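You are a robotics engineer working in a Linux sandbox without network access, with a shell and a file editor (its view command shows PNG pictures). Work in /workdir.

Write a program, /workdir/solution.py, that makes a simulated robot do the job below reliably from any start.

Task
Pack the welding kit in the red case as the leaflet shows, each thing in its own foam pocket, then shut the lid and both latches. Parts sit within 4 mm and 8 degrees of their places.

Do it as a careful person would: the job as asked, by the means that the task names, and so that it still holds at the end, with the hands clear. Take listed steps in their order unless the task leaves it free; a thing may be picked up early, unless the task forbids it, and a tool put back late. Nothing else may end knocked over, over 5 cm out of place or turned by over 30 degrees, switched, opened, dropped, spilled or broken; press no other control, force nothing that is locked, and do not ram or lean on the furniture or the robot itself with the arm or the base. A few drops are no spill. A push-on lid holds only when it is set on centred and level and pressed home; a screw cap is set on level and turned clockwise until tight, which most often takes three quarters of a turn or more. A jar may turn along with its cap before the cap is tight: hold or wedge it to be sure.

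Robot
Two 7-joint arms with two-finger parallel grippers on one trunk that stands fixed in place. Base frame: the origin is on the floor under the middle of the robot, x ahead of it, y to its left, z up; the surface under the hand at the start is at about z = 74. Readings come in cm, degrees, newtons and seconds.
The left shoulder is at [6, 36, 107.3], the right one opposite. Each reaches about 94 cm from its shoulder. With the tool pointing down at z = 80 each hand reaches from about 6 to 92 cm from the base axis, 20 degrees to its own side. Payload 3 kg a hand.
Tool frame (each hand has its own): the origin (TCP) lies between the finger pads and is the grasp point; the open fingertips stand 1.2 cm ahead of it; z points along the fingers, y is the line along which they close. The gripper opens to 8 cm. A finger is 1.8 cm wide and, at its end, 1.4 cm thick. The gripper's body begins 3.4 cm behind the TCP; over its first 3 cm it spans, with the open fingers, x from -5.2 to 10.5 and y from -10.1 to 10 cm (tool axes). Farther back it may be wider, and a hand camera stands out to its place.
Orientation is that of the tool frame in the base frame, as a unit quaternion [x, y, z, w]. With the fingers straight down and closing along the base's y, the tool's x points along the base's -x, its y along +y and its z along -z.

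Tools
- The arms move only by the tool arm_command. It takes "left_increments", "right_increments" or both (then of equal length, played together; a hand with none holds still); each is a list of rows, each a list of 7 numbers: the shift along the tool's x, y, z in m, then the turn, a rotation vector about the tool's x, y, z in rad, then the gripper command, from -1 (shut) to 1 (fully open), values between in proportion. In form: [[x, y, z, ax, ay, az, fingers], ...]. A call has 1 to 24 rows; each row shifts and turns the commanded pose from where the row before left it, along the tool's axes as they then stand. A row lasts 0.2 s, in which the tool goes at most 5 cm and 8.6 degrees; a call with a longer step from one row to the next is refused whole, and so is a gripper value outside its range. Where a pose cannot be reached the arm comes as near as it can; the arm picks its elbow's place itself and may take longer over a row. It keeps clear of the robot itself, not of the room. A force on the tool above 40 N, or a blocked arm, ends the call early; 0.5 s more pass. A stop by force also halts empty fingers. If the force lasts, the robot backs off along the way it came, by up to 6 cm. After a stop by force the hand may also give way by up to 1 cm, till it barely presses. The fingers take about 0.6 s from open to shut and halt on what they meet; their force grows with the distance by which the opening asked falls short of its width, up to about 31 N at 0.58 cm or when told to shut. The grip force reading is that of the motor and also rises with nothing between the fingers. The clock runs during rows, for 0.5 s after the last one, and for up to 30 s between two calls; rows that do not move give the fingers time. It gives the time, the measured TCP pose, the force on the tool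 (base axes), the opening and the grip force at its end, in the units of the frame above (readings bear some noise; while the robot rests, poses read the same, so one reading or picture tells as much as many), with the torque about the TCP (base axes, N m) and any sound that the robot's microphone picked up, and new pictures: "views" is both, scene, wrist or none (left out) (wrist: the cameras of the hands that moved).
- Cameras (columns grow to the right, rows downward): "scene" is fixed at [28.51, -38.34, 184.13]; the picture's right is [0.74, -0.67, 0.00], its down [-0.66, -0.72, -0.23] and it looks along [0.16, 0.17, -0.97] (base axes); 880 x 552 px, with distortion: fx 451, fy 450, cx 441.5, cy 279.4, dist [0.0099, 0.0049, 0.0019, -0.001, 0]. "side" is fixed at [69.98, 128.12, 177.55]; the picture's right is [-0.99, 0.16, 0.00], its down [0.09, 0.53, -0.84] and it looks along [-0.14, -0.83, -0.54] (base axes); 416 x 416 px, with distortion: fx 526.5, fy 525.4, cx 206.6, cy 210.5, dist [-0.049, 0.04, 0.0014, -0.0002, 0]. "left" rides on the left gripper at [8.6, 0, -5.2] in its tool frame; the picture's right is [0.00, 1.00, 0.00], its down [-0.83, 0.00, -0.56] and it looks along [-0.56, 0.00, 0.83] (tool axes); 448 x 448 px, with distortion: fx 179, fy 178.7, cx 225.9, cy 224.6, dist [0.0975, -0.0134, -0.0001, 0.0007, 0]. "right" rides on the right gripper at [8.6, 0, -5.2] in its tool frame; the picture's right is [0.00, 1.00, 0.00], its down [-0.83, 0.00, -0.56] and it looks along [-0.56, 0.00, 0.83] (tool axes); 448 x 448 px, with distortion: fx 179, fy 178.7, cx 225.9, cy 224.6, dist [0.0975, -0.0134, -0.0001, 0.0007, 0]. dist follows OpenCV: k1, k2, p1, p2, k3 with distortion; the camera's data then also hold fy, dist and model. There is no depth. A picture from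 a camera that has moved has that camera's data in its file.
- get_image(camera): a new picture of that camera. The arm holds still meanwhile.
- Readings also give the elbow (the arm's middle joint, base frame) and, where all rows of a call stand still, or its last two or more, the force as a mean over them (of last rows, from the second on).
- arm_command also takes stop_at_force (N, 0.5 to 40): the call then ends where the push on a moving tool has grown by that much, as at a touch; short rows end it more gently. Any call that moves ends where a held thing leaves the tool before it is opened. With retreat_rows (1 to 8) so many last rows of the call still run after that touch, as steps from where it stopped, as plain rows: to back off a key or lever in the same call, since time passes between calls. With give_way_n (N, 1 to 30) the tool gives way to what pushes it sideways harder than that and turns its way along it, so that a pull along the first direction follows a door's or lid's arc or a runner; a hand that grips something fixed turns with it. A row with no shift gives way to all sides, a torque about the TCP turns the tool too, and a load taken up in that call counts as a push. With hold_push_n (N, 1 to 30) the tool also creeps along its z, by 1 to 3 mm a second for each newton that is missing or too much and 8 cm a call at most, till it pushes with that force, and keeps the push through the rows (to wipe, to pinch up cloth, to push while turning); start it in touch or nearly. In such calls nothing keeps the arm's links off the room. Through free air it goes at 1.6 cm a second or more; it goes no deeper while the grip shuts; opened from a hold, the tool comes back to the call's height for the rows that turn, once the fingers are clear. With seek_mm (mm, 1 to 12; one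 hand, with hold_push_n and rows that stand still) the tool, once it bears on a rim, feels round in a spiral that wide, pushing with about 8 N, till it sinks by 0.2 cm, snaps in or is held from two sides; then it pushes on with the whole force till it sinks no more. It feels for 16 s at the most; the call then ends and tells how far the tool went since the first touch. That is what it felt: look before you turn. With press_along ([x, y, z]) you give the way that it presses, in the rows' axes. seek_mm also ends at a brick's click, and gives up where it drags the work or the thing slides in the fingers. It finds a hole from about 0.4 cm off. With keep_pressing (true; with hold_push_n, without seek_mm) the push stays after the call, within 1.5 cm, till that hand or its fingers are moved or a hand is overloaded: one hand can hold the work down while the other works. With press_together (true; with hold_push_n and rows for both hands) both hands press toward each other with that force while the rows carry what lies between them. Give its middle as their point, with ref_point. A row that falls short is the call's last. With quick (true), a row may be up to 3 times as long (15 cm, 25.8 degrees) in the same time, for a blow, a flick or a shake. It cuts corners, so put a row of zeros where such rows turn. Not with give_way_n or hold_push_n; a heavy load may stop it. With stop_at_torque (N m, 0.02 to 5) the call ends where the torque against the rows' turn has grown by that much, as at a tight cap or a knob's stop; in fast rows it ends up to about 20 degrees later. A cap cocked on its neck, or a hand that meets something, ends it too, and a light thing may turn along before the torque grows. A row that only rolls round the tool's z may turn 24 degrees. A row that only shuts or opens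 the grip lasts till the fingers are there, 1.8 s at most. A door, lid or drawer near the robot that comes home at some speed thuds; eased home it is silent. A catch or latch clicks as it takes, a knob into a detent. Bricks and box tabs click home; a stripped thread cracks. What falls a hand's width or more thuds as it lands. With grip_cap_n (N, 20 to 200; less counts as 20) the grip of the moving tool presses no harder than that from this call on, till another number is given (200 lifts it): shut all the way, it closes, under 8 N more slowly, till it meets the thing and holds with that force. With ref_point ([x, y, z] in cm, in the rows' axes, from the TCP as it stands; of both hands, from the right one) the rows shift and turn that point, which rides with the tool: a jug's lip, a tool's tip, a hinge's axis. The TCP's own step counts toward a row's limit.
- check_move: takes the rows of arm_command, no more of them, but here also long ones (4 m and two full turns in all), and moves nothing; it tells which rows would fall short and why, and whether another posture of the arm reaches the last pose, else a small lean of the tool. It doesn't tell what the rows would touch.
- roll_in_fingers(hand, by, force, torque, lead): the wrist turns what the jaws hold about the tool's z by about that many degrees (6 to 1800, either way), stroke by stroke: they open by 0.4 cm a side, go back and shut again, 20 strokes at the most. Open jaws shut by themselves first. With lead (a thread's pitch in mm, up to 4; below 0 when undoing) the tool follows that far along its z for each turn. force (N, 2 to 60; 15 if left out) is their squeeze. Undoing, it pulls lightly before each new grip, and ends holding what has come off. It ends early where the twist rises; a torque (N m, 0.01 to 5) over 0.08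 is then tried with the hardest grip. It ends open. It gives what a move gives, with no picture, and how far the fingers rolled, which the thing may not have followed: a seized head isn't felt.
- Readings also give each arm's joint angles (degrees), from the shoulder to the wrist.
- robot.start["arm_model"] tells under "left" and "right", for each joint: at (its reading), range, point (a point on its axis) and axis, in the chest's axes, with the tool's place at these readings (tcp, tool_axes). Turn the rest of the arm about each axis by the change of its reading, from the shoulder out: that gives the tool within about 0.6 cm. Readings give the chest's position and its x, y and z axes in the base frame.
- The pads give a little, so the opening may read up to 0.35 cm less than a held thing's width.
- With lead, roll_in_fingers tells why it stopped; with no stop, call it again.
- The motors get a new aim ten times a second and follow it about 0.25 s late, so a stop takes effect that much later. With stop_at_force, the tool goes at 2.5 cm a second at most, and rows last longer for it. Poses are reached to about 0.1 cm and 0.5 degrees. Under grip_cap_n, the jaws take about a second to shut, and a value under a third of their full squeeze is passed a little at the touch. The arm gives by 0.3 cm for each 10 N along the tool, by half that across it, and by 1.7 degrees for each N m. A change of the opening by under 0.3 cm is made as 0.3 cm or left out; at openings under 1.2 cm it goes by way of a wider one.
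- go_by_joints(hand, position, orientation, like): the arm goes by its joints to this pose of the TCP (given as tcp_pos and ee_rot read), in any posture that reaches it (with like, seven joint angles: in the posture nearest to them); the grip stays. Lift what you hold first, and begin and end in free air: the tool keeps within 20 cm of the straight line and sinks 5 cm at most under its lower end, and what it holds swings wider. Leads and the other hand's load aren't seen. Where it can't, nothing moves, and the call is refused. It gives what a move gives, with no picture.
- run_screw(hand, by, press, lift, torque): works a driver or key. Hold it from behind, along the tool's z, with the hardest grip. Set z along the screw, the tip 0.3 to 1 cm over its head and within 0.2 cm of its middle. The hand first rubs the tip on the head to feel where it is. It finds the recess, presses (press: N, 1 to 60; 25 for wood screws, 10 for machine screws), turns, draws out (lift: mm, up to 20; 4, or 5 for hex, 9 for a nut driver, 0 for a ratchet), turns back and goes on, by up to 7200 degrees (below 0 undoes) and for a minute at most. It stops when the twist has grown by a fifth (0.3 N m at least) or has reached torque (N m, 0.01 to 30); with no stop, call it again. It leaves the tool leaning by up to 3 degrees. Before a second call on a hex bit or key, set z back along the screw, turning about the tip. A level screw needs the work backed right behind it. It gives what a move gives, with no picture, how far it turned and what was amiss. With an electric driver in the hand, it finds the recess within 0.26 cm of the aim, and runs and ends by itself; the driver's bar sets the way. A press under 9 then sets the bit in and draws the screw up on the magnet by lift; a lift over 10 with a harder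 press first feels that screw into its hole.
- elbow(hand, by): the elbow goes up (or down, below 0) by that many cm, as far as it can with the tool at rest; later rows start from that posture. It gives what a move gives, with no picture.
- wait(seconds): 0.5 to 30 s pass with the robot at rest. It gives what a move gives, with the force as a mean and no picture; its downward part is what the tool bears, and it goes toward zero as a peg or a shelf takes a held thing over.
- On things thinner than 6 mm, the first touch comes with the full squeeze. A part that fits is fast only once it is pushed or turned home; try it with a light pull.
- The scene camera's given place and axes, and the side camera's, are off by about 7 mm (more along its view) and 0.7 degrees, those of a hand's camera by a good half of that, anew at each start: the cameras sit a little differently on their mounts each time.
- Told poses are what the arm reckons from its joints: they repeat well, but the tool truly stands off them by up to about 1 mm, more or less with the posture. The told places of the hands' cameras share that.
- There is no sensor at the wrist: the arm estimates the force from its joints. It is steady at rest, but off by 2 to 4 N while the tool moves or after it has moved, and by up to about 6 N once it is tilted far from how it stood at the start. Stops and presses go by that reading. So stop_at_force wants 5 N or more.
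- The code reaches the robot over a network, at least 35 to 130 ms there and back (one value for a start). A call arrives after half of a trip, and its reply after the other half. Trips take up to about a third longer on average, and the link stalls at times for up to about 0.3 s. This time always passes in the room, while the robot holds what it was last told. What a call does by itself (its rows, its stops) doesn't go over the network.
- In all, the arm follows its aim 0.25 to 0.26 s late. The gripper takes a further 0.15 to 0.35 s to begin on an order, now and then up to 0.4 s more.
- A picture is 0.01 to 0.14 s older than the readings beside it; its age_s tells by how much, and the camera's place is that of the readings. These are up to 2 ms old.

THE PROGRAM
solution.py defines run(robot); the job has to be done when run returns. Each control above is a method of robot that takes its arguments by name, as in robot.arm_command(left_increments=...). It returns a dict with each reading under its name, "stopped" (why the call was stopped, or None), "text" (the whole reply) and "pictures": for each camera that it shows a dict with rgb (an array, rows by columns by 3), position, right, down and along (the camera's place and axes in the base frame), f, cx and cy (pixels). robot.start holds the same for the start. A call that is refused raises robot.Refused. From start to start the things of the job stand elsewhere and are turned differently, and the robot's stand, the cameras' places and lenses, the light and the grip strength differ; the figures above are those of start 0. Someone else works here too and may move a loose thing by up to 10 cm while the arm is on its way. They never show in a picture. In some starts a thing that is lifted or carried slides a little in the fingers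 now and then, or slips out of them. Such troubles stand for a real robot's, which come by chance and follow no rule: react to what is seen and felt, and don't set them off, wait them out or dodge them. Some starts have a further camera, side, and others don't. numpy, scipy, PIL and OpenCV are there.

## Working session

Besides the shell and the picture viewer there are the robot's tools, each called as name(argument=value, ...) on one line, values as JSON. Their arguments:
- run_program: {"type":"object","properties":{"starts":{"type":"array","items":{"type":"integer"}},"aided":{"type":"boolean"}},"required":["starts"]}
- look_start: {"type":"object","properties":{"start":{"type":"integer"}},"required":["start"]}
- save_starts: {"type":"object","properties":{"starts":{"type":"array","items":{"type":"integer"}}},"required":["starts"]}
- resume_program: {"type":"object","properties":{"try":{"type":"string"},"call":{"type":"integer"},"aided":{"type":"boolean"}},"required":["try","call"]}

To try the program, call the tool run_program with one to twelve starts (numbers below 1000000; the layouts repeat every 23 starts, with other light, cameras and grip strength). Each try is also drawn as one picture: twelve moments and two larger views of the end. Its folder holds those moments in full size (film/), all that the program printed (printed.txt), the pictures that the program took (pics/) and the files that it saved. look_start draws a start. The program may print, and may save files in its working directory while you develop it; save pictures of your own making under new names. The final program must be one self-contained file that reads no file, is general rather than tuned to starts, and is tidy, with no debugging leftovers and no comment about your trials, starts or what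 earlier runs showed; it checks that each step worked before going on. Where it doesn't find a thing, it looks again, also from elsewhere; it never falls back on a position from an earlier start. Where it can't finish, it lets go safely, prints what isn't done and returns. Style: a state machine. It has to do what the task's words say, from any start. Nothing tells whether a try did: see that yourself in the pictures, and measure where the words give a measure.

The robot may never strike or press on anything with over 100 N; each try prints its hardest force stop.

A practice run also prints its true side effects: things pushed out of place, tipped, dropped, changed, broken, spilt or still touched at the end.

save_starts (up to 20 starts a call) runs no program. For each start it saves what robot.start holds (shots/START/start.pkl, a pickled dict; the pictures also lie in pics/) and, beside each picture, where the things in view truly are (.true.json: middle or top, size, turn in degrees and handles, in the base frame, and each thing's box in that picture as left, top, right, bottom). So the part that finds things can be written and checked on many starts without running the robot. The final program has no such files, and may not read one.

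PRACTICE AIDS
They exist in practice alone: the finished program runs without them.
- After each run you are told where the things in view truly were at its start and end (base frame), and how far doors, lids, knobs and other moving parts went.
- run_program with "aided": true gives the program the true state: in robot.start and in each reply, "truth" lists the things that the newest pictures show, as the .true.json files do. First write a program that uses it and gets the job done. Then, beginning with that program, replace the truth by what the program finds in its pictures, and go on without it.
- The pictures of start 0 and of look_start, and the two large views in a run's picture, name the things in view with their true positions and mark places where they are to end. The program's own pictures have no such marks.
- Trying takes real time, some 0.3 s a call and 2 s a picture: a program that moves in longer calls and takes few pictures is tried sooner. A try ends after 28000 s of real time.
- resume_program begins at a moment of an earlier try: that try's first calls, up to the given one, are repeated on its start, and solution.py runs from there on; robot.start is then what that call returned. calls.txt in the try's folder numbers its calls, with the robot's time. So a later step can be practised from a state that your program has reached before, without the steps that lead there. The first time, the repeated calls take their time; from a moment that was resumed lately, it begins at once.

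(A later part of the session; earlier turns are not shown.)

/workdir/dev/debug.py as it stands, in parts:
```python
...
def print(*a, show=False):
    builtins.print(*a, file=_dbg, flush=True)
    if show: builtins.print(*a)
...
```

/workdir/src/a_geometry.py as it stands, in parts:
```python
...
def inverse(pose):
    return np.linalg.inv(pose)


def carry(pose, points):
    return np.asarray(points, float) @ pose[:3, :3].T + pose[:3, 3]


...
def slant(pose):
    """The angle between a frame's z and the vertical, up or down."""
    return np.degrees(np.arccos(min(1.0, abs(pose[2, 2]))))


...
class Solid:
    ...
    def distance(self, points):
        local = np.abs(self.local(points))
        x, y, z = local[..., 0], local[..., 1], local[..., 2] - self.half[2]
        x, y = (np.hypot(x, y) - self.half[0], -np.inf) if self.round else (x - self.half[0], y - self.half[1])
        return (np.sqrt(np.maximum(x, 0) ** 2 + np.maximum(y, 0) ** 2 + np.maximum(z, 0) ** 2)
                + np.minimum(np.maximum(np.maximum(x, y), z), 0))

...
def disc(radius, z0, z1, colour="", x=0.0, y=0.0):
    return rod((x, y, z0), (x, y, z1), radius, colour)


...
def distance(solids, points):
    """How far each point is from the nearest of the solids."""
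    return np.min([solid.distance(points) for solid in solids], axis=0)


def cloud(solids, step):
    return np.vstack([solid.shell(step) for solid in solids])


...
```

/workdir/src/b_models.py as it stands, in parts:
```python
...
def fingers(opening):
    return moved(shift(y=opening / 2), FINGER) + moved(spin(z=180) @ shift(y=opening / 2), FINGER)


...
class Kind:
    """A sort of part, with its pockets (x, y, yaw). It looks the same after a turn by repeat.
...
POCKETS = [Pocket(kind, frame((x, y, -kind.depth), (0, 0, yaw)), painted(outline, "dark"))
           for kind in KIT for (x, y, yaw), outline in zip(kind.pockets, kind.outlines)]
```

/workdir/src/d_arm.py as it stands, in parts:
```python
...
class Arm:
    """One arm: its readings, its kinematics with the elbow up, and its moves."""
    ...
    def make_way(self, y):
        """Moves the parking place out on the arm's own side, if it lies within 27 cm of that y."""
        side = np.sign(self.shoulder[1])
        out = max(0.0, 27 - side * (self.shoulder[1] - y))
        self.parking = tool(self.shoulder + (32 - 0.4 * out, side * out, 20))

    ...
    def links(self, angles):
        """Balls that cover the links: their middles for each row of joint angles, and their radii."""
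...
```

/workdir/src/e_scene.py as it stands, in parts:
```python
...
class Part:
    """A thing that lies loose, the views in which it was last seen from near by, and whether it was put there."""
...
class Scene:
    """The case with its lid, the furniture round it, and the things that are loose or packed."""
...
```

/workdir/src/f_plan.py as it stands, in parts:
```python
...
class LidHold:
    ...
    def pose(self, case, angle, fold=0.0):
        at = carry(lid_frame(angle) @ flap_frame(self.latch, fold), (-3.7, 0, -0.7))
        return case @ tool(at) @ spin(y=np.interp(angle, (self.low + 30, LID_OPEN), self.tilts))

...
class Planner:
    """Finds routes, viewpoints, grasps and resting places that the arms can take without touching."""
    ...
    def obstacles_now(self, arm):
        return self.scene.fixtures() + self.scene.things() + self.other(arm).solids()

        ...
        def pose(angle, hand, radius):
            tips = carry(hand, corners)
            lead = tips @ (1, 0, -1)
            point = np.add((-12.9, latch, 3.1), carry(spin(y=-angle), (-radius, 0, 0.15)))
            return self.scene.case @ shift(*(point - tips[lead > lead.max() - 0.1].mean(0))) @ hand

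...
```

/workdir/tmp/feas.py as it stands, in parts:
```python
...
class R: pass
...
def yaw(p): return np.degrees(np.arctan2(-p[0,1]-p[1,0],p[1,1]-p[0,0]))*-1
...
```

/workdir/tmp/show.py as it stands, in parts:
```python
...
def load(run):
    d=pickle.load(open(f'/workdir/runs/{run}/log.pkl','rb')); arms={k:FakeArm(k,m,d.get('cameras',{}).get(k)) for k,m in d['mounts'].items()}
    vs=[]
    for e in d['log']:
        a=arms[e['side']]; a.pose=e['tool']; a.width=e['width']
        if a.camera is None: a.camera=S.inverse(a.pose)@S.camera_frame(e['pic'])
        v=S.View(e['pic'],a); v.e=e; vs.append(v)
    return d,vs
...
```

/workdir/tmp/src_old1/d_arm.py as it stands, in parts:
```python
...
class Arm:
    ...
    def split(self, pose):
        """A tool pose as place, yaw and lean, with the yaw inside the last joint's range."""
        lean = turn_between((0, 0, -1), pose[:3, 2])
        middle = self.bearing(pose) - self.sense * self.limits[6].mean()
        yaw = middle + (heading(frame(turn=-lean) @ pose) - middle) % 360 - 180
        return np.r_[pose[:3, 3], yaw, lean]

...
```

run_program(starts=[1,2,4,6,9,11,16,17,18,21], aided=true)

```text
start 1: the program ran to its end; ended at 3034 s after 984 calls; force stops 0; side effects: none; picture: runs/025_start1/film.png
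truly, at the start (base frame, cm): finished welder with tied flex middle [51.2, -54.1, 76.9], turned -179.0 degrees; small cup die middle [39.2, 5.1, 75.5], turned -100.0 degrees; small nose die middle [45.3, 25.3, 75.7], turned -116.0 degrees; medium cup die middle [80.4, -8.3, 75.6], turned 89.0 degrees; medium nose die middle [39.4, -11.1, 75.8], turned 161.0 degrees; large cup die middle [54.5, 22.0, 75.7], turned -88.0 degrees; large nose die middle [38.2, -22.7, 75.9], turned 95.0 degrees; die bolt middle [53.4, 4.8, 75.6], turned -126.0 degrees; die bolt middle [45.7, 14.8, 75.6], turned -59.0 degrees; die bolt middle [63.6, 13.9, 75.6], turned 100.0 degrees; white trial coupler middle [39.5, 14.8, 75.7], turned 151.0 degrees; white trial coupler middle [48.2, 8.6, 75.7], turned -121.0 degrees; blue stand foot middle [65.3, 25.1, 75.1], turned -167.0 degrees; blue stand foot middle [82.8, -27.9, 75.1], turned 106.0 degrees; yellow tape measure middle [46.0, -43.1, 75.3], turned -81.0 degrees; pipe marker middle [60.8, -42.9, 74.7], turned -101.0 degrees
truly, at the end (base frame, cm): finished welder with tied flex middle [62.1, -15.8, 77.5], turned -90.0 degrees; small cup die middle [39.3, 5.1, 75.5], turned -100.0 degrees; small nose die middle [47.9, -3.8, 77.2], turned -103.0 degrees; medium cup die middle [53.3, -8.7, 76.2], turned 15.0 degrees; medium nose die middle [48.0, -8.8, 76.4], turned -164.0 degrees; large cup die middle [58.9, 14.1, 75.7], turned -89.0 degrees; large nose die middle [48.0, -14.8, 76.5], turned 105.0 degrees; die bolt middle [54.2, 2.3, 74.5], turned -166.0 degrees; die bolt middle [55.6, -36.5, 76.7], turned 148.0 degrees; die bolt middle [62.9, -9.9, 79.2], turned -58.0 degrees; white trial coupler middle [43.1, 9.8, 75.7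], turned 151.0 degrees; white trial coupler middle [48.1, 8.6, 75.7], turned -121.0 degrees; blue stand foot middle [65.3, 25.0, 75.1], turned -167.0 degrees; blue stand foot middle [47.9, -27.5, 76.3], turned -90.0 degrees; yellow tape measure middle [64.2, -34.8, 77.1], turned -5.0 degrees; pipe marker middle [53.2, -35.5, 76.9], turned 106.0 degrees
END 5 11

start 2: the program ran to its end; ended at 1216 s after 635 calls; force stops 5, the hardest at 44 N; side effects: kc lid is still touched; picture: runs/025_start2/film.png
truly, at the start (base frame, cm): finished welder with tied flex middle [55.2, -55.6, 76.9], turned 179.0 degrees; small cup die middle [38.2, -18.2, 75.5], turned 31.0 degrees; small nose die middle [75.1, 14.7, 75.7], turned -23.0 degrees; medium cup die middle [37.9, 2.4, 75.6], turned -168.0 degrees; medium nose die middle [60.5, 9.0, 75.8], turned 83.0 degrees; large cup die middle [71.5, 4.9, 75.7], turned -94.0 degrees; large nose die middle [38.1, -6.8, 75.9], turned -48.0 degrees; die bolt middle [45.5, 31.6, 75.6], turned -35.0 degrees; die bolt middle [69.8, 25.3, 75.6], turned 35.0 degrees; die bolt middle [63.5, 3.9, 75.6], turned 122.0 degrees; white trial coupler middle [62.7, 20.6, 75.7], turned -71.0 degrees; white trial coupler middle [55.1, 18.1, 75.7], turned 62.0 degrees; blue stand foot middle [46.1, 10.5, 75.1], turned -60.0 degrees; yellow tape measure middle [42.0, -44.8, 75.3], turned -60.0 degrees; pipe marker middle [61.3, -45.8, 74.7], turned -70.0 degrees; orange die key middle [78.7, -41.1, 74.8], turned 104.0 degrees
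truly, at the end (base frame, cm): finished welder with tied flex middle [58.4, -15.9, 77.5], turned -89.0 degrees; small cup die middle [38.1, -18.2, 75.5], turned 32.0 degrees; small nose die middle [63.3, 15.4, 75.7], turned -23.0 degrees; medium cup die middle [49.6, -9.0, 76.2], turned -164.0 degrees; medium nose die middle [44.2, -9.1, 76.4], turned 88.0 degrees; large cup die middle [58.1, -0.8, 79.3], turned -75.0 degrees; large nose die middle [44.1, -15.2, 76.5], turned -41.0 degrees; die bolt middle [55.1, -36.8, 76.3], turned 56.0 degrees; die bolt middle [55.1, -32.4, 76.3], turned -48.0 degrees; die bolt middle [61.0, 6.0, 75.6], turned 108.0 degrees; white trial coupler middle [55.8, -7.2, 76.3], turned -122.0 degrees; white trial coupler middle [55.7, -3.5, 76.4], turned 120.0 degrees; blue stand foot middle [51.0, -27.8, 76.3], turned -89.0 degrees; blue stand foot middle [74.3, -9.5, 75.1], turned 63.0 degrees; yellow tape measure middle [46.8, -48.6, 75.3], turned -84.0 degrees; pipe marker middle [53.7, -34.8, 76.9], turned -76.0 degrees
END 9 8

start 4: the program ran to its end; ended at 1380 s after 741 calls; force stops 0; side effects: none; picture: runs/025_start4/film.png
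truly, at the start (base frame, cm): finished welder with tied flex middle [52.6, -44.3, 76.9], turned -179.0 degrees; small cup die middle [39.1, 10.1, 75.5], turned -80.0 degrees; small nose die middle [54.8, 20.7, 75.7], turned 41.0 degrees; medium cup die middle [61.7, 27.5, 75.6], turned -86.0 degrees; medium nose die middle [39.1, 2.8, 75.8], turned -159.0 degrees; large cup die middle [46.6, 23.4, 75.7], turned -104.0 degrees; large nose die middle [55.4, 31.4, 75.9], turned -78.0 degrees; die bolt middle [38.7, 31.6, 75.6], turned -13.0 degrees; die bolt middle [59.3, 13.0, 75.6], turned -121.0 degrees; die bolt middle [42.7, 14.5, 75.6], turned 152.0 degrees; white trial coupler middle [39.3, 19.7, 75.7], turned 91.0 degrees; white trial coupler middle [47.4, 15.8, 75.7], turned -44.0 degrees; blue stand foot middle [68.1, 20.9, 75.1], turned -94.0 degrees; blue stand foot middle [79.2, 18.6, 75.1], turned -87.0 degrees; yellow tape measure middle [47.6, -33.2, 75.3], turned -88.0 degrees; pipe marker middle [86.9, -13.3, 74.7], turned 42.0 degrees
truly, at the end (base frame, cm): finished welder with tied flex middle [61.9, -5.6, 77.5], turned -90.0 degrees; small cup die middle [53.3, 11.9, 75.5], turned -94.0 degrees; small nose die middle [48.2, 6.2, 76.9], turned 41.0 degrees; medium cup die middle [62.0, 17.4, 75.9], turned -32.0 degrees; medium nose die middle [38.2, 1.8, 75.8], turned -38.0 degrees; large cup die middle [54.3, 12.4, 79.0], turned -108.0 degrees; large nose die middle [47.8, -4.8, 76.5], turned -85.0 degrees; die bolt middle [38.9, 29.1, 74.5], turned 42.0 degrees; die bolt middle [64.5, -6.9, 78.9], turned -171.0 degrees; die bolt middle [47.9, -24.6, 76.5], turned -75.0 degrees; white trial coupler middle [59.3, 3.1, 76.3], turned 5.0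 degrees; white trial coupler middle [59.3, 6.9, 76.3], turned -64.0 degrees; blue stand foot middle [47.7, -17.5, 76.3], turned 91.0 degrees; blue stand foot middle [54.4, -17.4, 76.3], turned 90.0 degrees; yellow tape measure middle [64.1, -23.9, 76.3], turned -90.0 degrees; pipe marker middle [50.8, -10.1, 76.2], turned -89.0 degrees
END 8 9

start 6: the program ran to its end; ended at 1289 s after 694 calls; force stops 0; side effects: kc latch left is still touched; picture: runs/025_start6/film.png
truly, at the start (base frame, cm): finished welder with tied flex middle [52.2, -43.5, 76.9], turned -177.0 degrees; small cup die middle [40.0, -14.7, 75.5], turned -63.0 degrees; small nose die middle [40.4, 22.7, 75.7], turned -150.0 degrees; medium cup die middle [37.8, 29.8, 75.6], turned 29.0 degrees; medium nose die middle [39.6, 15.5, 75.8], turned 173.0 degrees; large cup die middle [47.2, 23.6, 75.7], turned 165.0 degrees; large nose die middle [55.4, 19.5, 75.9], turned 44.0 degrees; die bolt middle [40.4, 3.6, 75.6], turned 152.0 degrees; die bolt middle [50.0, 34.4, 75.6], turned -14.0 degrees; die bolt middle [43.4, 35.2, 75.6], turned -22.0 degrees; white trial coupler middle [67.8, 20.8, 75.7], turned 17.0 degrees; white trial coupler middle [62.0, 31.9, 75.7], turned -173.0 degrees; blue stand foot middle [76.0, 4.8, 75.1], turned 175.0 degrees; blue stand foot middle [81.6, 23.2, 75.1], turned 7.0 degrees; yellow tape measure middle [38.6, -29.1, 75.3], turned 163.0 degrees; pipe marker middle [52.0, -31.2, 74.7], turned 92.0 degrees
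truly, at the end (base frame, cm): finished welder with tied flex middle [62.1, -5.7, 77.5], turned -90.0 degrees; small cup die middle [41.3, -13.1, 75.5], turned -63.0 degrees; small nose die middle [47.9, 6.7, 76.3], turned -154.0 degrees; medium cup die middle [53.3, 1.4, 76.2], turned 29.0 degrees; medium nose die middle [47.9, 1.4, 76.4], turned 161.0 degrees; large cup die middle [52.5, 13.6, 75.7], turned 169.0 degrees; large nose die middle [47.9, -4.6, 76.5], turned 32.0 degrees; die bolt middle [54.4, -16.6, 75.7], turned -142.0 degrees; die bolt middle [49.2, 32.6, 74.5], turned -31.0 degrees; die bolt middle [58.8, -26.2, 76.2], turned -114.0 degrees; white trial coupler middle [59.6, 6.9, 76.3], turned -61.0 degrees; white trial coupler middle [59.5, 3.1, 76.3], turned 90.0 degrees; blue stand foot middle [51.5, -10.3, 77.3], turned -23.0 degrees; blue stand foot middle [40.2, 0.7, 75.1], turned -90.0 degrees; yellow tape measure middle [64.2, -24.0, 76.3], turned -90.0 degrees; orange die key middle [73.7, -26.9, 74.8], turned 39.0 degrees
END 9 8

start 9: the program ran to its end; ended at 1861 s after 999 calls; force stops 0; side effects: none; picture: runs/025_start9/film.png
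truly, at the start (base frame, cm): finished welder with tied flex middle [66.5, -50.1, 76.9], turned -5.0 degrees; small cup die middle [31.0, 11.8, 75.5], turned -10.0 degrees; small nose die middle [55.1, 15.6, 75.7], turned 11.0 degrees; medium cup die middle [45.0, 30.0, 75.6], turned -124.0 degrees; medium nose die middle [24.4, 8.4, 75.8], turned -164.0 degrees; large cup die middle [47.1, 18.5, 75.7], turned 119.0 degrees; large nose die middle [37.9, 10.7, 75.9], turned 149.0 degrees; die bolt middle [37.5, 30.8, 75.6], turned -8.0 degrees; die bolt middle [38.6, 19.1, 75.6], turned 86.0 degrees; die bolt middle [50.8, 27.1, 75.6], turned 129.0 degrees; white trial coupler middle [40.6, 23.7, 75.7], turned -74.0 degrees; white trial coupler middle [25.0, 31.6, 75.7], turned 44.0 degrees; blue stand foot middle [62.0, 30.0, 75.1], turned 105.0 degrees; blue stand foot middle [64.8, 8.5, 75.1], turned 122.0 degrees; yellow tape measure middle [34.4, -48.5, 75.3], turned 147.0 degrees; pipe marker middle [38.8, -40.1, 74.7], turned 74.0 degrees
truly, at the end (base frame, cm): finished welder with tied flex middle [47.1, -10.7, 77.5], turned -89.0 degrees; small cup die middle [38.3, 1.8, 76.1], turned -67.0 degrees; small nose die middle [32.9, 1.7, 76.3], turned 36.0 degrees; medium cup die middle [44.1, 22.4, 75.9], turned -139.0 degrees; medium nose die middle [32.9, -3.6, 76.4], turned -159.0 degrees; large cup die middle [46.0, 11.3, 75.7], turned 119.0 degrees; large nose die middle [25.2, 7.4, 75.9], turned 152.0 degrees; die bolt middle [43.7, -29.1, 76.2], turned 4.0 degrees; die bolt middle [26.1, -1.6, 74.5], turned 92.0 degrees; die bolt middle [43.7, -31.2, 76.2], turned 37.0 degrees; white trial coupler middle [44.5, 1.4, 77.2], turned -19.0 degrees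; white trial coupler middle [27.7, 14.6, 75.7], turned 132.0 degrees; blue stand foot middle [39.5, -22.3, 76.6], turned 90.0 degrees; blue stand foot middle [63.6, 10.5, 75.1], turned 121.0 degrees; yellow tape measure middle [49.1, -29.0, 76.3], turned -91.0 degrees; pipe marker middle [39.5, -27.8, 77.1], turned 0.0 degrees
END 8 9

start 11: the program ran to its end; ended at 1366 s after 707 calls; force stops 0; side effects: none; picture: runs/025_start11/film.png
truly, at the start (base frame, cm): finished welder with tied flex middle [56.1, -54.8, 76.9], turned 178.0 degrees; small cup die middle [39.3, 0.7, 75.5], turned 139.0 degrees; small nose die middle [39.9, -12.4, 75.7], turned -118.0 degrees; medium cup die middle [41.0, 7.4, 75.6], turned 180.0 degrees; medium nose die middle [50.6, 5.9, 75.8], turned 169.0 degrees; large cup die middle [69.1, 7.4, 75.7], turned -28.0 degrees; large nose die middle [70.3, 16.5, 75.9], turned -5.0 degrees; die bolt middle [39.5, 15.9, 75.6], turned -92.0 degrees; die bolt middle [61.2, 11.7, 75.6], turned -6.0 degrees; die bolt middle [36.5, 5.8, 75.6], turned 71.0 degrees; white trial coupler middle [58.1, 7.3, 75.7], turned 99.0 degrees; white trial coupler middle [78.4, 14.3, 75.7], turned -41.0 degrees; blue stand foot middle [80.2, -7.4, 75.1], turned 22.0 degrees; blue stand foot middle [57.3, 15.2, 75.1], turned 96.0 degrees; yellow tape measure middle [42.7, -43.8, 75.3], turned -79.0 degrees; pipe marker middle [63.3, -45.3, 74.7], turned -83.0 degrees
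truly, at the end (base frame, cm): finished welder with tied flex middle [62.0, -15.7, 77.5], turned -90.0 degrees; small cup die middle [51.5, -4.9, 77.8], turned -180.0 degrees; small nose die middle [14.7, -9.6, 6.2], turned -30.0 degrees; medium cup die middle [41.0, 7.4, 75.6], turned 180.0 degrees; medium nose die middle [50.5, 6.0, 75.8], turned 169.0 degrees; large cup die middle [53.3, -14.7, 76.3], turned 3.0 degrees; large nose die middle [66.6, 7.5, 75.9], turned -22.0 degrees; die bolt middle [58.7, -36.2, 76.2], turned -177.0 degrees; die bolt middle [58.7, -34.0, 76.2], turned -61.0 degrees; die bolt middle [58.7, -31.8, 76.2], turned 70.0 degrees; white trial coupler middle [58.1, 7.4, 75.7], turned 99.0 degrees; white trial coupler middle [59.3, -3.1, 76.3], turned -116.0 degrees; blue stand foot middle [43.5, 3.0, 75.1], turned -123.0 degrees; blue stand foot middle [46.8, 10.3, 75.1], turned 96.0 degrees; yellow tape measure middle [42.6, -43.8, 75.3], turned -79.0 degrees; pipe marker middle [50.9, -20.1, 76.2], turned -89.0 degrees
END 7 10

start 16: the program ran to its end; ended at 2764 s after 851 calls; force stops 0; side effects: none; picture: runs/025_start16/film.png
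truly, at the start (base frame, cm): finished welder with tied flex middle [48.7, -48.2, 76.9], turned 172.0 degrees; small cup die middle [33.2, -0.5, 75.5], turned 132.0 degrees; small nose die middle [41.3, 11.6, 75.7], turned -124.0 degrees; medium cup die middle [60.0, 9.5, 75.6], turned -59.0 degrees; medium nose die middle [33.0, -8.1, 75.8], turned 80.0 degrees; large cup die middle [55.3, 21.3, 75.7], turned 109.0 degrees; large nose die middle [49.4, 10.5, 75.9], turned 47.0 degrees; die bolt middle [41.2, 31.8, 75.6], turned -146.0 degrees; die bolt middle [63.0, 18.9, 75.6], turned -94.0 degrees; die bolt middle [69.5, 26.5, 75.6], turned -25.0 degrees; white trial coupler middle [36.0, 15.7, 75.7], turned -93.0 degrees; white trial coupler middle [60.2, 28.3, 75.7], turned -79.0 degrees; blue stand foot middle [79.1, 1.7, 75.1], turned 131.0 degrees; blue stand foot middle [73.5, 17.8, 75.1], turned 97.0 degrees; yellow tape measure middle [33.5, -30.7, 75.3], turned 167.0 degrees; pipe marker middle [73.3, -29.2, 74.7], turned -57.0 degrees
truly, at the end (base frame, cm): finished welder with tied flex middle [57.1, -10.7, 77.5], turned -90.0 degrees; small cup die middle [33.1, 3.2, 75.6], turned -180.0 degrees; small nose die middle [42.9, 1.6, 76.3], turned -118.0 degrees; medium cup die middle [48.4, -3.7, 76.2], turned -11.0 degrees; medium nose die middle [43.0, -3.6, 76.4], turned 83.0 degrees; large cup die middle [49.6, -8.1, 77.9], turned 84.0 degrees; large nose die middle [45.9, -0.8, 78.9], turned 44.0 degrees; die bolt middle [53.9, -31.4, 76.2], turned -167.0 degrees; die bolt middle [53.9, -29.2, 76.2], turned -171.0 degrees; die bolt middle [53.9, -26.9, 76.2], turned -76.0 degrees; white trial coupler middle [49.6, 10.0, 75.5], turned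 177.0 degrees; white trial coupler middle [54.6, 1.8, 76.3], turned -22.0 degrees; blue stand foot middle [47.9, 33.2, 75.1], turned 94.0 degrees; blue stand foot middle [64.9, 24.5, 75.1], turned 102.0 degrees; yellow tape measure middle [33.7, -29.4, 75.3], turned 167.0 degrees; pipe marker middle [50.0, -22.7, 77.7], turned -47.0 degrees
END 8 6

start 17: the program ran to its end; ended at 2823 s after 884 calls; force stops 0; side effects: none; picture: runs/025_start17/film.png
truly, at the start (base frame, cm): finished welder with tied flex middle [42.9, -45.2, 76.9], turned 178.0 degrees; small cup die middle [49.6, 28.4, 75.5], turned 161.0 degrees; small nose die middle [30.6, 17.4, 75.7], turned 26.0 degrees; medium cup die middle [29.2, 6.9, 75.6], turned -107.0 degrees; medium nose die middle [30.0, 36.1, 75.8], turned -159.0 degrees; large cup die middle [56.9, 21.3, 75.7], turned 76.0 degrees; large nose die middle [48.9, 17.8, 75.9], turned 63.0 degrees; die bolt middle [64.5, 35.9, 75.6], turned -136.0 degrees; die bolt middle [73.3, 22.3, 75.6], turned 113.0 degrees; die bolt middle [28.6, 1.7, 75.6], turned -31.0 degrees; white trial coupler middle [57.7, 29.9, 75.7], turned -164.0 degrees; white trial coupler middle [37.8, 22.3, 75.7], turned 102.0 degrees; blue stand foot middle [70.9, -10.3, 75.1], turned 106.0 degrees; blue stand foot middle [69.5, 1.0, 75.1], turned -13.0 degrees; pipe marker middle [49.1, -32.2, 74.7], turned 103.0 degrees; orange die key middle [75.7, -37.9, 74.8], turned 168.0 degrees
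truly, at the end (base frame, cm): finished welder with tied flex middle [52.1, -5.8, 77.5], turned -90.0 degrees; small cup die middle [43.3, 6.6, 76.1], turned -133.0 degrees; small nose die middle [37.1, 7.9, 77.9], turned 25.0 degrees; medium cup die middle [31.0, 6.1, 75.6], turned -107.0 degrees; medium nose die middle [38.0, 1.3, 76.4], turned -180.0 degrees; large cup die middle [43.2, -5.0, 77.1], turned 84.0 degrees; large nose die middle [37.9, -5.1, 77.5], turned 21.0 degrees; die bolt middle [57.4, 32.1, 75.6], turned -66.0 degrees; die bolt middle [72.7, 22.6, 75.6], turned 111.0 degrees; die bolt middle [30.0, -3.4, 75.6], turned -31.0 degrees; white trial coupler middle [49.5, 3.0, 76.3], turned 98.0 degrees; white trial coupler middle [40.0, 20.1, 75.7], turned 107.0 degrees; blue stand foot middle [47.7, -39.0, 75.1], turned -1.0 degrees; blue stand foot middle [59.6, 25.4, 75.1], turned -94.0 degrees; yellow tape measure middle [54.2, -24.2, 76.3], turned -91.0 degrees; pipe marker middle [44.4, -18.5, 76.6], turned 1.0 degrees
END 5 9

start 18: the program ran to its end; ended at 1522 s after 803 calls; force stops 1, the hardest at 40 N; side effects: none; picture: runs/025_start18/film.png
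truly, at the start (base frame, cm): finished welder with tied flex middle [48.2, -61.0, 76.9], turned 2.0 degrees; small cup die middle [67.7, 18.6, 75.5], turned 152.0 degrees; small nose die middle [32.6, -20.4, 75.7], turned -147.0 degrees; medium cup die middle [39.8, 1.4, 75.6], turned 173.0 degrees; medium nose die middle [33.0, -1.5, 75.8], turned -143.0 degrees; large cup die middle [48.6, 5.9, 75.7], turned -108.0 degrees; large nose die middle [65.9, 0.7, 75.9], turned 39.0 degrees; die bolt middle [46.1, 20.3, 75.6], turned -125.0 degrees; die bolt middle [72.1, -2.8, 75.6], turned 77.0 degrees; die bolt middle [58.4, 19.4, 75.6], turned -67.0 degrees; white trial coupler middle [60.9, 11.9, 75.7], turned 177.0 degrees; white trial coupler middle [51.2, 14.4, 75.7], turned -8.0 degrees; blue stand foot middle [38.2, 19.6, 75.1], turned 17.0 degrees; blue stand foot middle [77.7, 10.9, 75.1], turned 97.0 degrees; yellow tape measure middle [47.8, -49.9, 75.3], turned -118.0 degrees; pipe marker middle [70.0, -58.3, 74.7], turned 75.0 degrees
truly, at the end (base frame, cm): finished welder with tied flex middle [47.3, -61.3, 76.9], turned 5.0 degrees; small cup die middle [49.2, -8.2, 76.1], turned 151.0 degrees; small nose die middle [43.8, -8.1, 76.3], turned -150.0 degrees; medium cup die middle [49.0, -13.5, 76.2], turned 170.0 degrees; medium nose die middle [33.9, -3.5, 75.8], turned -143.0 degrees; large cup die middle [49.7, 1.0, 75.7], turned -108.0 degrees; large nose die middle [65.9, 1.1, 75.9], turned 36.0 degrees; die bolt middle [53.7, -38.9, 76.2], turned -59.0 degrees; die bolt middle [53.8, -36.7, 76.2], turned 4.0 degrees; die bolt middle [37.9, -5.7, 75.6], turned 42.0 degrees; white trial coupler middle [54.3, -1.0, 75.5], turned -109.0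 degrees; white trial coupler middle [58.1, 12.9, 75.7], turned -7.0 degrees; blue stand foot middle [43.0, -32.1, 76.3], turned -91.0 degrees; blue stand foot middle [77.7, 11.5, 75.1], turned 97.0 degrees; yellow tape measure middle [59.2, -39.1, 76.3], turned -90.0 degrees; pipe marker middle [46.4, -25.0, 76.2], turned -91.0 degrees
END 8 9

start 21: the program ran to its end; ended at 1519 s after 760 calls; force stops 1, the hardest at 40 N; side effects: none; picture: runs/025_start21/film.png
truly, at the start (base frame, cm): finished welder with tied flex middle [56.5, -44.4, 76.9], turned -178.0 degrees; small cup die middle [48.8, 18.4, 75.5], turned 120.0 degrees; small nose die middle [40.0, 15.7, 75.7], turned 139.0 degrees; medium cup die middle [79.9, 15.0, 75.6], turned 174.0 degrees; medium nose die middle [55.2, 23.3, 75.8], turned 121.0 degrees; large cup die middle [69.3, 16.9, 75.7], turned 70.0 degrees; large nose die middle [55.3, 15.7, 75.9], turned 83.0 degrees; die bolt middle [43.0, 33.6, 75.6], turned 59.0 degrees; die bolt middle [40.1, 22.8, 75.6], turned 16.0 degrees; die bolt middle [39.6, 35.1, 75.6], turned 120.0 degrees; white trial coupler middle [61.9, 22.3, 75.7], turned -35.0 degrees; white trial coupler middle [60.0, 31.3, 75.7], turned -59.0 degrees; blue stand foot middle [68.3, 29.0, 75.1], turned -89.0 degrees; blue stand foot middle [81.0, 21.3, 75.1], turned 154.0 degrees; yellow tape measure middle [43.2, -33.8, 75.3], turned -85.0 degrees; pipe marker middle [54.3, -35.3, 74.7], turned -91.0 degrees
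truly, at the end (base frame, cm): finished welder with tied flex middle [62.0, -5.8, 77.5], turned -90.0 degrees; small cup die middle [50.9, 17.7, 75.6], turned -172.0 degrees; small nose die middle [47.8, 6.5, 76.3], turned 139.0 degrees; medium cup die middle [52.8, 7.1, 77.8], turned -38.0 degrees; medium nose die middle [47.8, 1.2, 76.4], turned 122.0 degrees; large cup die middle [53.3, -4.9, 76.3], turned 157.0 degrees; large nose die middle [52.8, 13.8, 75.9], turned 83.0 degrees; die bolt middle [52.4, -22.6, 76.7], turned 71.0 degrees; die bolt middle [46.2, -27.1, 77.8], turned 6.0 degrees; die bolt middle [42.8, 4.8, 75.6], turned 114.0 degrees; white trial coupler middle [60.9, 15.2, 75.7], turned -74.0 degrees; white trial coupler middle [57.3, 27.1, 75.7], turned -59.0 degrees; blue stand foot middle [44.5, 14.0, 75.1], turned -87.0 degrees; blue stand foot middle [54.5, -17.6, 76.3], turned 90.0 degrees; yellow tape measure middle [64.1, -24.2, 76.3], turned -91.0 degrees; pipe marker middle [55.5, -23.0, 76.9], turned 118.0 degrees
END 6 11
```

```bash
cd /workdir; python - <<'E'
import pickle,glob,numpy as np,collections
np.set_printoptions(suppress=True,precision=1)
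out=collections.defaultdict(list)
for f in sorted(glob.glob('runs/025_start*/log.pkl')):
    d=pickle.load(open(f,'rb'))
    for s in d['snaps']:
        if s['state']=='FELL':
            t=s['thing']; I=np.linalg.inv(s['bench']); a=(I@np.r_[s['at'],1])[:3]
            if not t: out[s['kind'].split()[-2] if 'die' in s['kind'] else s['kind']].append('?'); continue
            c=(I@np.r_[t['centre'],1])[:3]; inc=abs(c[0])<12 and abs(c[1])<19.5
            out[s['kind'].split()[-2] if 'die' in s['kind'] else s['kind']].append(f"{'C' if inc else 'b'}{t['tilt']}/{np.linalg.norm(a[:2]-c[:2]):.0f}")
for k,v in out.items(): print(k,' '.join(sorted(v)))
E
grep -h "^[A-Z_]*:" runs/025_*/debug.txt | grep -v slipped | cut -c1-110 | sort | uniq -c | sort -rn | head -30
```

```text
cup C0/1 C0/1 C0/1 C33/1 C90/3 b0/0 b0/0 b0/0 b0/0 b0/0 b0/1 b0/2 b0/2 b0/2 b0/2 b9/3 b90/4 b90/4 b90/7 b90/7
nose C0/1 C33/3 C36/1 C55/1 C70/1 b0/0 b0/0 b0/1 b0/1 b0/1 b0/1 b0/3 b180/9 b90/31
coupler C48/1 b0/0 b0/0 b0/0 b0/0 b0/1 b0/2 b0/2 b0/2 b90/2 b90/4
bolt C0/1 C0/2 C110/3 C78/6 C80/2 C82/2 C82/3 b0/0 b0/0 b0/1 b0/1 b0/1 b0/2 b82/1 b83/2 b83/2 b83/2
tape measure C39/1 b0/0 b0/0 b0/1
marker C0/2 C12/0 C135/1 C173/3 C40/1 C90/1 b0/1
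stand foot C180/4 b0/0 b0/0 b0/0 b0/1 b0/2 b0/2 b0/3
key ? ? ? ? ?
welder b0/0
      2 PICK: the right arm did not get through (stopped in row 11 (right hand): the force on the tool changed by as m
      2 PICK: the left arm has no clear way
      2 INSERT: the stand foot does not go in
      2 INSERT: the right arm did not get through (stopped in row 5 (right hand): the force on the tool changed by as 
      2 CHOOSE: the left arm did not get through (stopped (left hand): the force on the tool passed its limit at 40 N 
      1 RECOVER: the right arm did not get through (stopped (right hand): the force on the tool passed its limit at 40
      1 PICK: the right arm did not get through (stopped (right hand): the force on the tool passed its limit at 40 N 
      1 PICK: the left arm did not get through (stopped (left hand): the force on the tool passed its limit at 40 N (t
      1 INSERT: the left arm did not get through (stopped in row 5 (left hand): the force on the tool changed by as mu
      1 CHOOSE: the right arm did not get through (stopped (right hand): the force on the tool passed its limit at 40 
      1 CHOOSE: the left arm did not get through (stopped in row 9 (left hand): the held thing left the tool; the comm
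      1 CHOOSE: the left arm did not get through (stopped (left hand): the force on the tool passed its limit at 44 N 
      1 CHOOSE: the latch is not between the fingers
```

```bash
cd /workdir && for r in 2 18 21 1 16 17 9 4 6 11; do echo "== $r"; grep -B3 "^[A-Z_]*:" runs/025_start$r/debug.txt | grep -v "^--" | grep -B3 -E "^(PICK|CHOOSE|INSERT|RECOVER|SET_DOWN|CHECK|PRESS): (the (left|right) arm|the latch|the stand foot does)" | grep -v "^--" | cut -c1-150 | head -24; done
```

```text
== 2
[1082s cpu82 call566] CHOOSE 
   #135 case 0.99 n298 d[-0.03  0.01 -0.01] r[ 0. -0. -0.] z76.18
      call576 arm_command ['heard: click'] stopped in row 9 (left hand): the held thing left the tool; the commanded pose is now the measured one
CHOOSE: the left arm did not get through (stopped in row 9 (left hand): the held thing left the tool; the commanded pose is now the measured one)
   #136 case 0.98 n303 d[-1.91  0.37 -0.  ] r[-0.   0.   4.7] z76.17
[1120s cpu87 call583] CHOOSE woodenblo(-10,38,0) key(21,-17,-76) standfoot(18,10,63) junk(-18,1) junk(7,19) junk(7,34) junk(4,25) junk(-10,-30) junk(1
      call584 go_by_joints [] stopped (left hand): the force on the tool passed its limit at 40 N (the readings are from after the stop); the commande
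CHOOSE: the left arm did not get through (stopped (left hand): the force on the tool passed its limit at 40 N (the readings are from after the stop); 
[1124s cpu89 call584] RECOVER 
      call591 go_by_joints [] stopped (right hand): the force on the tool passed its limit at 40 N (the readings are from after the stop); the command
RECOVER: the right arm did not get through (stopped (right hand): the force on the tool passed its limit at 40 N (the readings are from after the stop
   #137 case 0.90 n401 d[-0.01  0.15 -0.05] r[ 0.1  0.  -0. ] z76.12
[1142s cpu89 call596] CHOOSE woodenblo(-10,38,0) key(21,-17,-76) standfoot(18,10,63) junk(-18,1) junk(7,19) junk(7,34) junk(4,25) junk(-10,-30) junk(1
      call601 go_by_joints [] stopped (left hand): the force on the tool passed its limit at 44 N (the readings are from after the stop); the commande
CHOOSE: the left arm did not get through (stopped (left hand): the force on the tool passed its limit at 44 N (the readings are from after the stop); 
[1154s cpu93 call601] RECOVER 
[1161s cpu93 call606] CHOOSE woodenblo(-10,38,0) key(21,-17,-76) standfoot(18,10,63) junk(-18,1) junk(7,19) junk(7,34) junk(4,25) junk(-10,-30) junk(1
      call612 go_by_joints ['heard: click'] stopped (right hand): the force on the tool passed its limit at 40 N (the readings are from after the stop
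CHOOSE: the right arm did not get through (stopped (right hand): the force on the tool passed its limit at 40 N (the readings are from after the stop)
      call613 arm_command [] stopped in row 3 (right hand): the force on the tool changed by as much as was asked; the commanded pose now lies on the 
[1186s cpu96 call620] CHOOSE woodenblo(-10,38,0) key(21,-17,-76) standfoot(18,10,63) junk(-18,1) junk(7,19) junk(7,34) junk(4,25) junk(-10,-30) junk(1
      call627 go_by_joints [] stopped (left hand): the force on the tool passed its limit at 40 N (the readings are from after the stop); the commande
CHOOSE: the left arm did not get through (stopped (left hand): the force on the tool passed its limit at 40 N (the readings are from after the stop); 
== 18
[659s cpu66 call360] CHOOSE woodenblo(-11,39,0) tapemeasu(-4,-26,-118) standfoot(26,35,97) standfoot(-13,44,18) key(22,-22,15) marker(19,-34,74) bolt(
[700s cpu77 call370] PICK bolt [20.6 21.2] right yaw-15 slant8 skew0 open2.5 lid105.0 direct 
      call375 go_by_joints [] stopped (right hand): the force on the tool passed its limit at 40 N (the readings are from after the stop); the command
PICK: the right arm did not get through (stopped (right hand): the force on the tool passed its limit at 40 N (the readings are from after the stop); 
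   #163 hover 0.90 n151 d[-0.    0.01  0.01] r[-0.  -0.   0.1] z74.01
   #163 last 0.93 n94 d[-0.01  0.    0.  ] r[-0. -0.  0.] z74.01
      call764 arm_command [] stopped in row 11 (right hand): the force on the tool changed by as much as was asked; the commanded pose now lies on the
PICK: the right arm did not get through (stopped in row 11 (right hand): the force on the tool changed by as much as was asked; the commanded pose now
== 21
   #54 inspect 0.55 n99 d[0.02 0.01 0.  ] r[ 0.  -0.   2.1] z73.99
[504s cpu78 call229] PICK medium cup die [16.5 20. ] left yaw-1 slant8 skew0 open5.0 lid105.0 direct 
      call233 go_by_joints [] stopped (left hand): the force on the tool passed its limit at 40 N (the readings are from after the stop); the commande
PICK: the left arm did not get through (stopped (left hand): the force on the tool passed its limit at 40 N (the readings are from after the stop); th
   #55 case 0.99 n724 d[ 0.03 -0.22  0.  ] r[-0.   0.  -0.1] z76.17
[532s cpu80 call242] CHOOSE woodenblo(-10,38,0) tapemeasu(-13,-25,-86) standfoot(24,30,154) standfoot(12,38,91) marker(-2,-26,-91) coupler(4,40) coupl
   #56 case 0.99 n394 d[-0.02  0.02  0.04] r[ 0.1 -0.   0.1] z76.20
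CHOOSE: the latch is not between the fingers
[1104s cpu114 call538] INSPECT bolt [-16.9  44.1] left yaw-15 slant8 skew0 open2.5 lid105.0 direct 
   #127 inspect 0.90 n51 d[ 0.01  0.03 -0.  ] r[-0.   0.   6.8] z74.01
[1112s cpu114 call542] PICK bolt [-16.9  44.1] left yaw-8 slant8 skew0 open2.5 lid105.0 direct 
PICK: the left arm has no clear way
== 1
== 16
[824s cpu87 call434] INSPECT bolt [-10.3  45.9] left yaw11 slant15 skew0 open2.5 lid105.0 direct 
   #110 inspect 0.94 n53 d[ 0.09 -0.01 -0.  ] r[-0.  -0.  -4.9] z73.92
[834s cpu87 call440] PICK bolt [-10.2  45.9] left yaw7 slant15 skew0 open2.5 lid105.0 direct 
PICK: the left arm has no clear way
== 17
== 9
   #134 load 0.92 n44 d[ 0.01 -0.    0.  ] r[0. 0. 0.]
   #134 case 0.99 n261 d[ 0.08 -0.02  0.01] r[-0.1  0.  -0.3] z76.20
      call541 arm_command [] stopped in row 5 (left hand): the force on the tool changed by as much as was asked; the commanded pose now lies on the r
INSERT: the left arm did not get through (stopped in row 5 (left hand): the force on the tool changed by as much as was asked; the commanded pose now 
   #139 load 0.94 n44 d[ 0.01 -0.    0.  ] r[0. 0. 0.]
   #139 case 1.00 n128 d[-0.04 -0.01  0.02] r[ 0. -0.  0.] z76.22
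      call577 arm_command [] stopped in row 5 (right hand): the force on the tool changed by as much as was asked; the commanded pose now lies on the 
INSERT: the right arm did not get through (stopped in row 5 (right hand): the force on the tool changed by as much as was asked; the commanded pose no
   #144 load 0.92 n44 d[ 0.01 -0.    0.  ] r[0. 0. 0.]
   #144 case 1.00 n263 d[-0.02 -0.01 -0.03] r[ 0.  -0.   0.1] z76.19
      call610 arm_command [] stopped in row 5 (right hand): the force on the tool changed by as much as was asked; the commanded pose now lies on the 
INSERT: the right arm did not get through (stopped in row 5 (right hand): the force on the tool changed by as much as was asked; the commanded pose no
   down d[ 0.02 -0.25  0.84] r[ 0.1 -0.  -0.1] F[0.9 0.5 0.3] w1.98 q[  6.  12.  16. 162.  21.   5. -88.] (True, np.float64(0.0))
      call706 arm_command [] stopped in row 7 (right hand): the force on the tool changed by as much as was asked; the commanded pose now lies on the 
   down d[ 0.19 -0.12  0.85] r[ 0.3 -0.2 -0.1] F[1.4 1.6 0.1] w1.98 q[  6.  12.  17. 162.  21.   5. -88.] (True, np.float64(0.0))
INSERT: the stand foot does not go in
   down d[ 0.09 -0.31  0.99] r[-0.2  0.2  0.2] F[ 1.7  0.2 -1.6] w1.98 q[  8.  12.  10. 161. -14.   8. -58.] (True, np.float64(0.0))
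      call784 arm_command [] stopped in row 5 (right hand): the force on the tool changed by as much as was asked; the commanded pose now lies on the 
   down d[ 0.05 -0.1   1.  ] r[-0.2  0.2  0.2] F[ 0.8  0.1 -1.4] w1.98 q[  9.  12.  10. 161. -14.   8. -58.] (True, np.float64(0.0))
INSERT: the stand foot does not go in
== 4
   #131 hover 0.75 n149 d[ 0.   -0.01  0.  ] r[ 0.   0.  -0.1] z73.96
   #131 last 0.67 n85 d[ 0.02 -0.02 -0.  ] r[0. 0. 0.] z73.96
      call474 arm_command [] stopped in row 11 (right hand): the force on the tool changed by as much as was asked; the commanded pose now lies on the
PICK: the right arm did not get through (stopped in row 11 (right hand): the force on the tool changed by as much as was asked; the commanded pose now
== 6
== 11
```

```bash
cd /workdir && cat > tmp/snap.py <<'E'
from why import *
KINDS={k.name:k for k in S.KIT+[S.BLOCK]}
def restore(run,d,s,junk=True):
    k=int(run.split('start')[1])%23; r=R(); r.start=pickle.load(open(f'/workdir/shots/{k}/start.pkl','rb')); arms=[S.Arm(r,'right'),S.Arm(r,'left')]
    sc=S.Scene(s['case']); sc.bench=s['bench']; sc.lid=s['lid']; sc.folds=dict(s['folds'])
    sc.loose=[S.Part(KINDS[n],p,staged=st) for n,p,st in s['loose'] if n in KINDS]
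    if junk: sc.loose+=[S.Part(S.Kind('junk',[S.disc(2,0,4)],[],[]),p) for n,p,st in s['loose'] if n=='junk']
    sc.packed={S.POCKETS[i]:p for i,p in s['packed'].items()}
    for a,(p,q,w) in zip(arms,s['arms']): a.pose=a.aim=p; a.angles=q; a.width=a.opening=w
    arms[0].make_way(s['bench'][1,3])
    return sc,arms,S.Planner(sc,arms)
def snaps(run):
    d=pickle.load(open(f'/workdir/runs/{run}/log.pkl','rb')); return d,d['snaps']
def contacts(arm,solids,case,n=3):
    m,r=arm.links(arm.angles[None]); res=[]
    for s in solids:
        dd=s.distance(m[0])-r; res.append((dd.min(),f'link{dd.argmin()}',s))
        for nm,b in zip(('fing','palm','cam','wrist'),(S.fingers(arm.width),S.PALM,S.CAMERA_BODY,S.WRIST)): res.append((s.distance(S.carry(arm.pose,S.cloud(b,.7))).min(),nm,s))
    return ' | '.join(f"{d:.1f} {nm}/{S.carry(S.inverse(case),s.pose[:3,3]).round().astype(int)}" for d,nm,s in sorted(res,key=lambda x:x[0])[:n])
E
cd tmp; cat > t62.py <<'E'
from snap import *
for run,call,side in (('025_start18',375,0),('025_start21',233,1),('025_start18',764,0),('025_start4',474,0)):
    d,ss=snaps(run); s=next(s for s in ss if s['call']==call and s['state']=='RECOVER'); sc,arms,pl=restore(run,d,s); a=arms[side]
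    print(run,S.carry(S.inverse(sc.case),a.pose[:3,3]),round(yaw(a.pose)),round(S.slant(a.pose)),a.angles.round(),sc.folds,contacts(a,pl.obstacles_now(a),sc.case,4))
E
python t62.py; cd ..; grep -B5 -A3 "call764" runs/025_start18/debug.txt | cut -c1-140;  grep -B5 -A3 "call474" runs/025_start4/debug.txt | cut -c1-140; sed -n 370,376p runs/025_start18/calls.txt;  sed -n 229,234p runs/025_start21/calls.txt
```

```text
025_start18 [18.7 23.  10.8] 18 10 [33. 43. -4. 87. -8. 45. 53.] {-11.0: 12, 11.0: 0.0} -0.2 palm/[17 19 12] | -0.2 wrist/[20  0 23] | -0.2 wrist/[17 19 12] | -0.2 fing/[17 19 12]
025_start21 [17.5 21.9  8.1] -9 9 [17. 50.  1. 75.  6. 62. 23.] {-11.0: 12, 11.0: 0.0} -0.2 wrist/[19  0 12] | -0.2 fing/[19  0 12] | -0.2 palm/[19  0 12] | -0.2 wrist/[20  0 23]
025_start18 [ 13.  -34.1   1. ] 105 0 [-20.  40.  -1. 109.   0.  32.  84.] {-11.0: 12, 11.0: 12} 0.7 fing/[ 12 -36  -1] | 0.8 fing/[ 12 -36  -1] | 0.8 fing/[ 12 -36  -1] | 1.0 fing/[ 18 -37  -1]
025_start4 [ -9.4 -24.    0.7] -2 0 [  4.  20.   0. 151.  -0.   9.   2.] {-11.0: 12, 11.0: 0.0} 0.2 fing/[  0 -19  -1] | 0.6 fing/[-10 -24  -1] | 0.6 fing/[ -9 -24  -1] | 0.6 fing/[ -9 -23  -1]
[1419s cpu115 call750] INSPECT key [ 12. -36.] right yaw-105 slant0 skew0 open2.8 lid105.0 direct 
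   #162 inspect 0.89 n56 d[ 0.04 -0.08  0.  ] r[-0.  -0.   0.3] z74.00
[1432s cpu116 call758] PICK key [ 12.  -36.1] right yaw-105 slant0 skew0 open2.8 lid105.0 direct 
   #163 hover 0.90 n151 d[-0.    0.01  0.01] r[-0.  -0.   0.1] z74.01
   #163 last 0.93 n94 d[-0.01  0.    0.  ] r[-0. -0.  0.] z74.01
      call764 arm_command [] stopped in row 11 (right hand): the force on the tool changed by as much as was asked; the commanded pose now l
PICK: the right arm did not get through (stopped in row 11 (right hand): the force on the tool changed by as much as was asked; the commande
[1447s cpu116 call764] RECOVER 
   #164 case 0.99 n684 d[ 0.   -0.05 -0.05] r[-0.   0.   0.1] z76.12
[1460s cpu116 call772] CHOOSE woodenblo(-11,39,0) junk(-3,-37) junk(-2,25) junk(-18,21) junk(14,25) junk(3,23) junk(7,37) junk(-14,18) junk(
[1460s cpu117 call772] INSPECT key [ 12.  -36.1] right yaw-105 slant0 skew0 open2.8 lid105.0 direct 
[868s cpu78 call464] INSPECT tape measure [ -8.9 -24.1] right yaw2 slant0 skew0 open6.1 lid105.0 direct 
   #130 inspect 0.87 n64 d[0.   0.02 0.  ] r[-0.  -0.   0.2] z73.96
[878s cpu79 call470] PICK tape measure [ -8.9 -24.1] right yaw3 slant0 skew0 open6.1 lid105.0 direct 
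   #131 hover 0.75 n149 d[ 0.   -0.01  0.  ] r[ 0.   0.  -0.1] z73.96
   #131 last 0.67 n85 d[ 0.02 -0.02 -0.  ] r[0. 0. 0.] z73.96
      call474 arm_command [] stopped in row 11 (right hand): the force on the tool changed by as much as was asked; the commanded pose now l
PICK: the right arm did not get through (stopped in row 11 (right hand): the force on the tool changed by as much as was asked; the commande
[885s cpu79 call474] RECOVER 
   #132 case 0.97 n593 d[-0.02 -0.06 -0.01] r[-0.   0.   0.1] z76.19
[896s cpu79 call480] CHOOSE woodenblo(-11,39,0) tapemeasu(-9,-24,-88) standfoot(23,28,93) standfoot(12,30,86) key(17,-26,-71) marker(30,-4,4
[896s cpu80 call480] INSPECT tape measure [ -8.9 -24.1] right yaw2 slant0 skew0 open6.1 lid105.0 direct 
370 700.0 s arm_command
371 701.8 s arm_command
372 703.8 s go_by_joints
373 706.0 s go_by_joints
374 707.7 s go_by_joints
375 709.0 s go_by_joints
376 710.1 s arm_command
229 503.9 s arm_command
230 507.0 s arm_command
231 510.2 s go_by_joints
232 511.6 s go_by_joints
233 513.1 s go_by_joints
234 515.1 s arm_command
```

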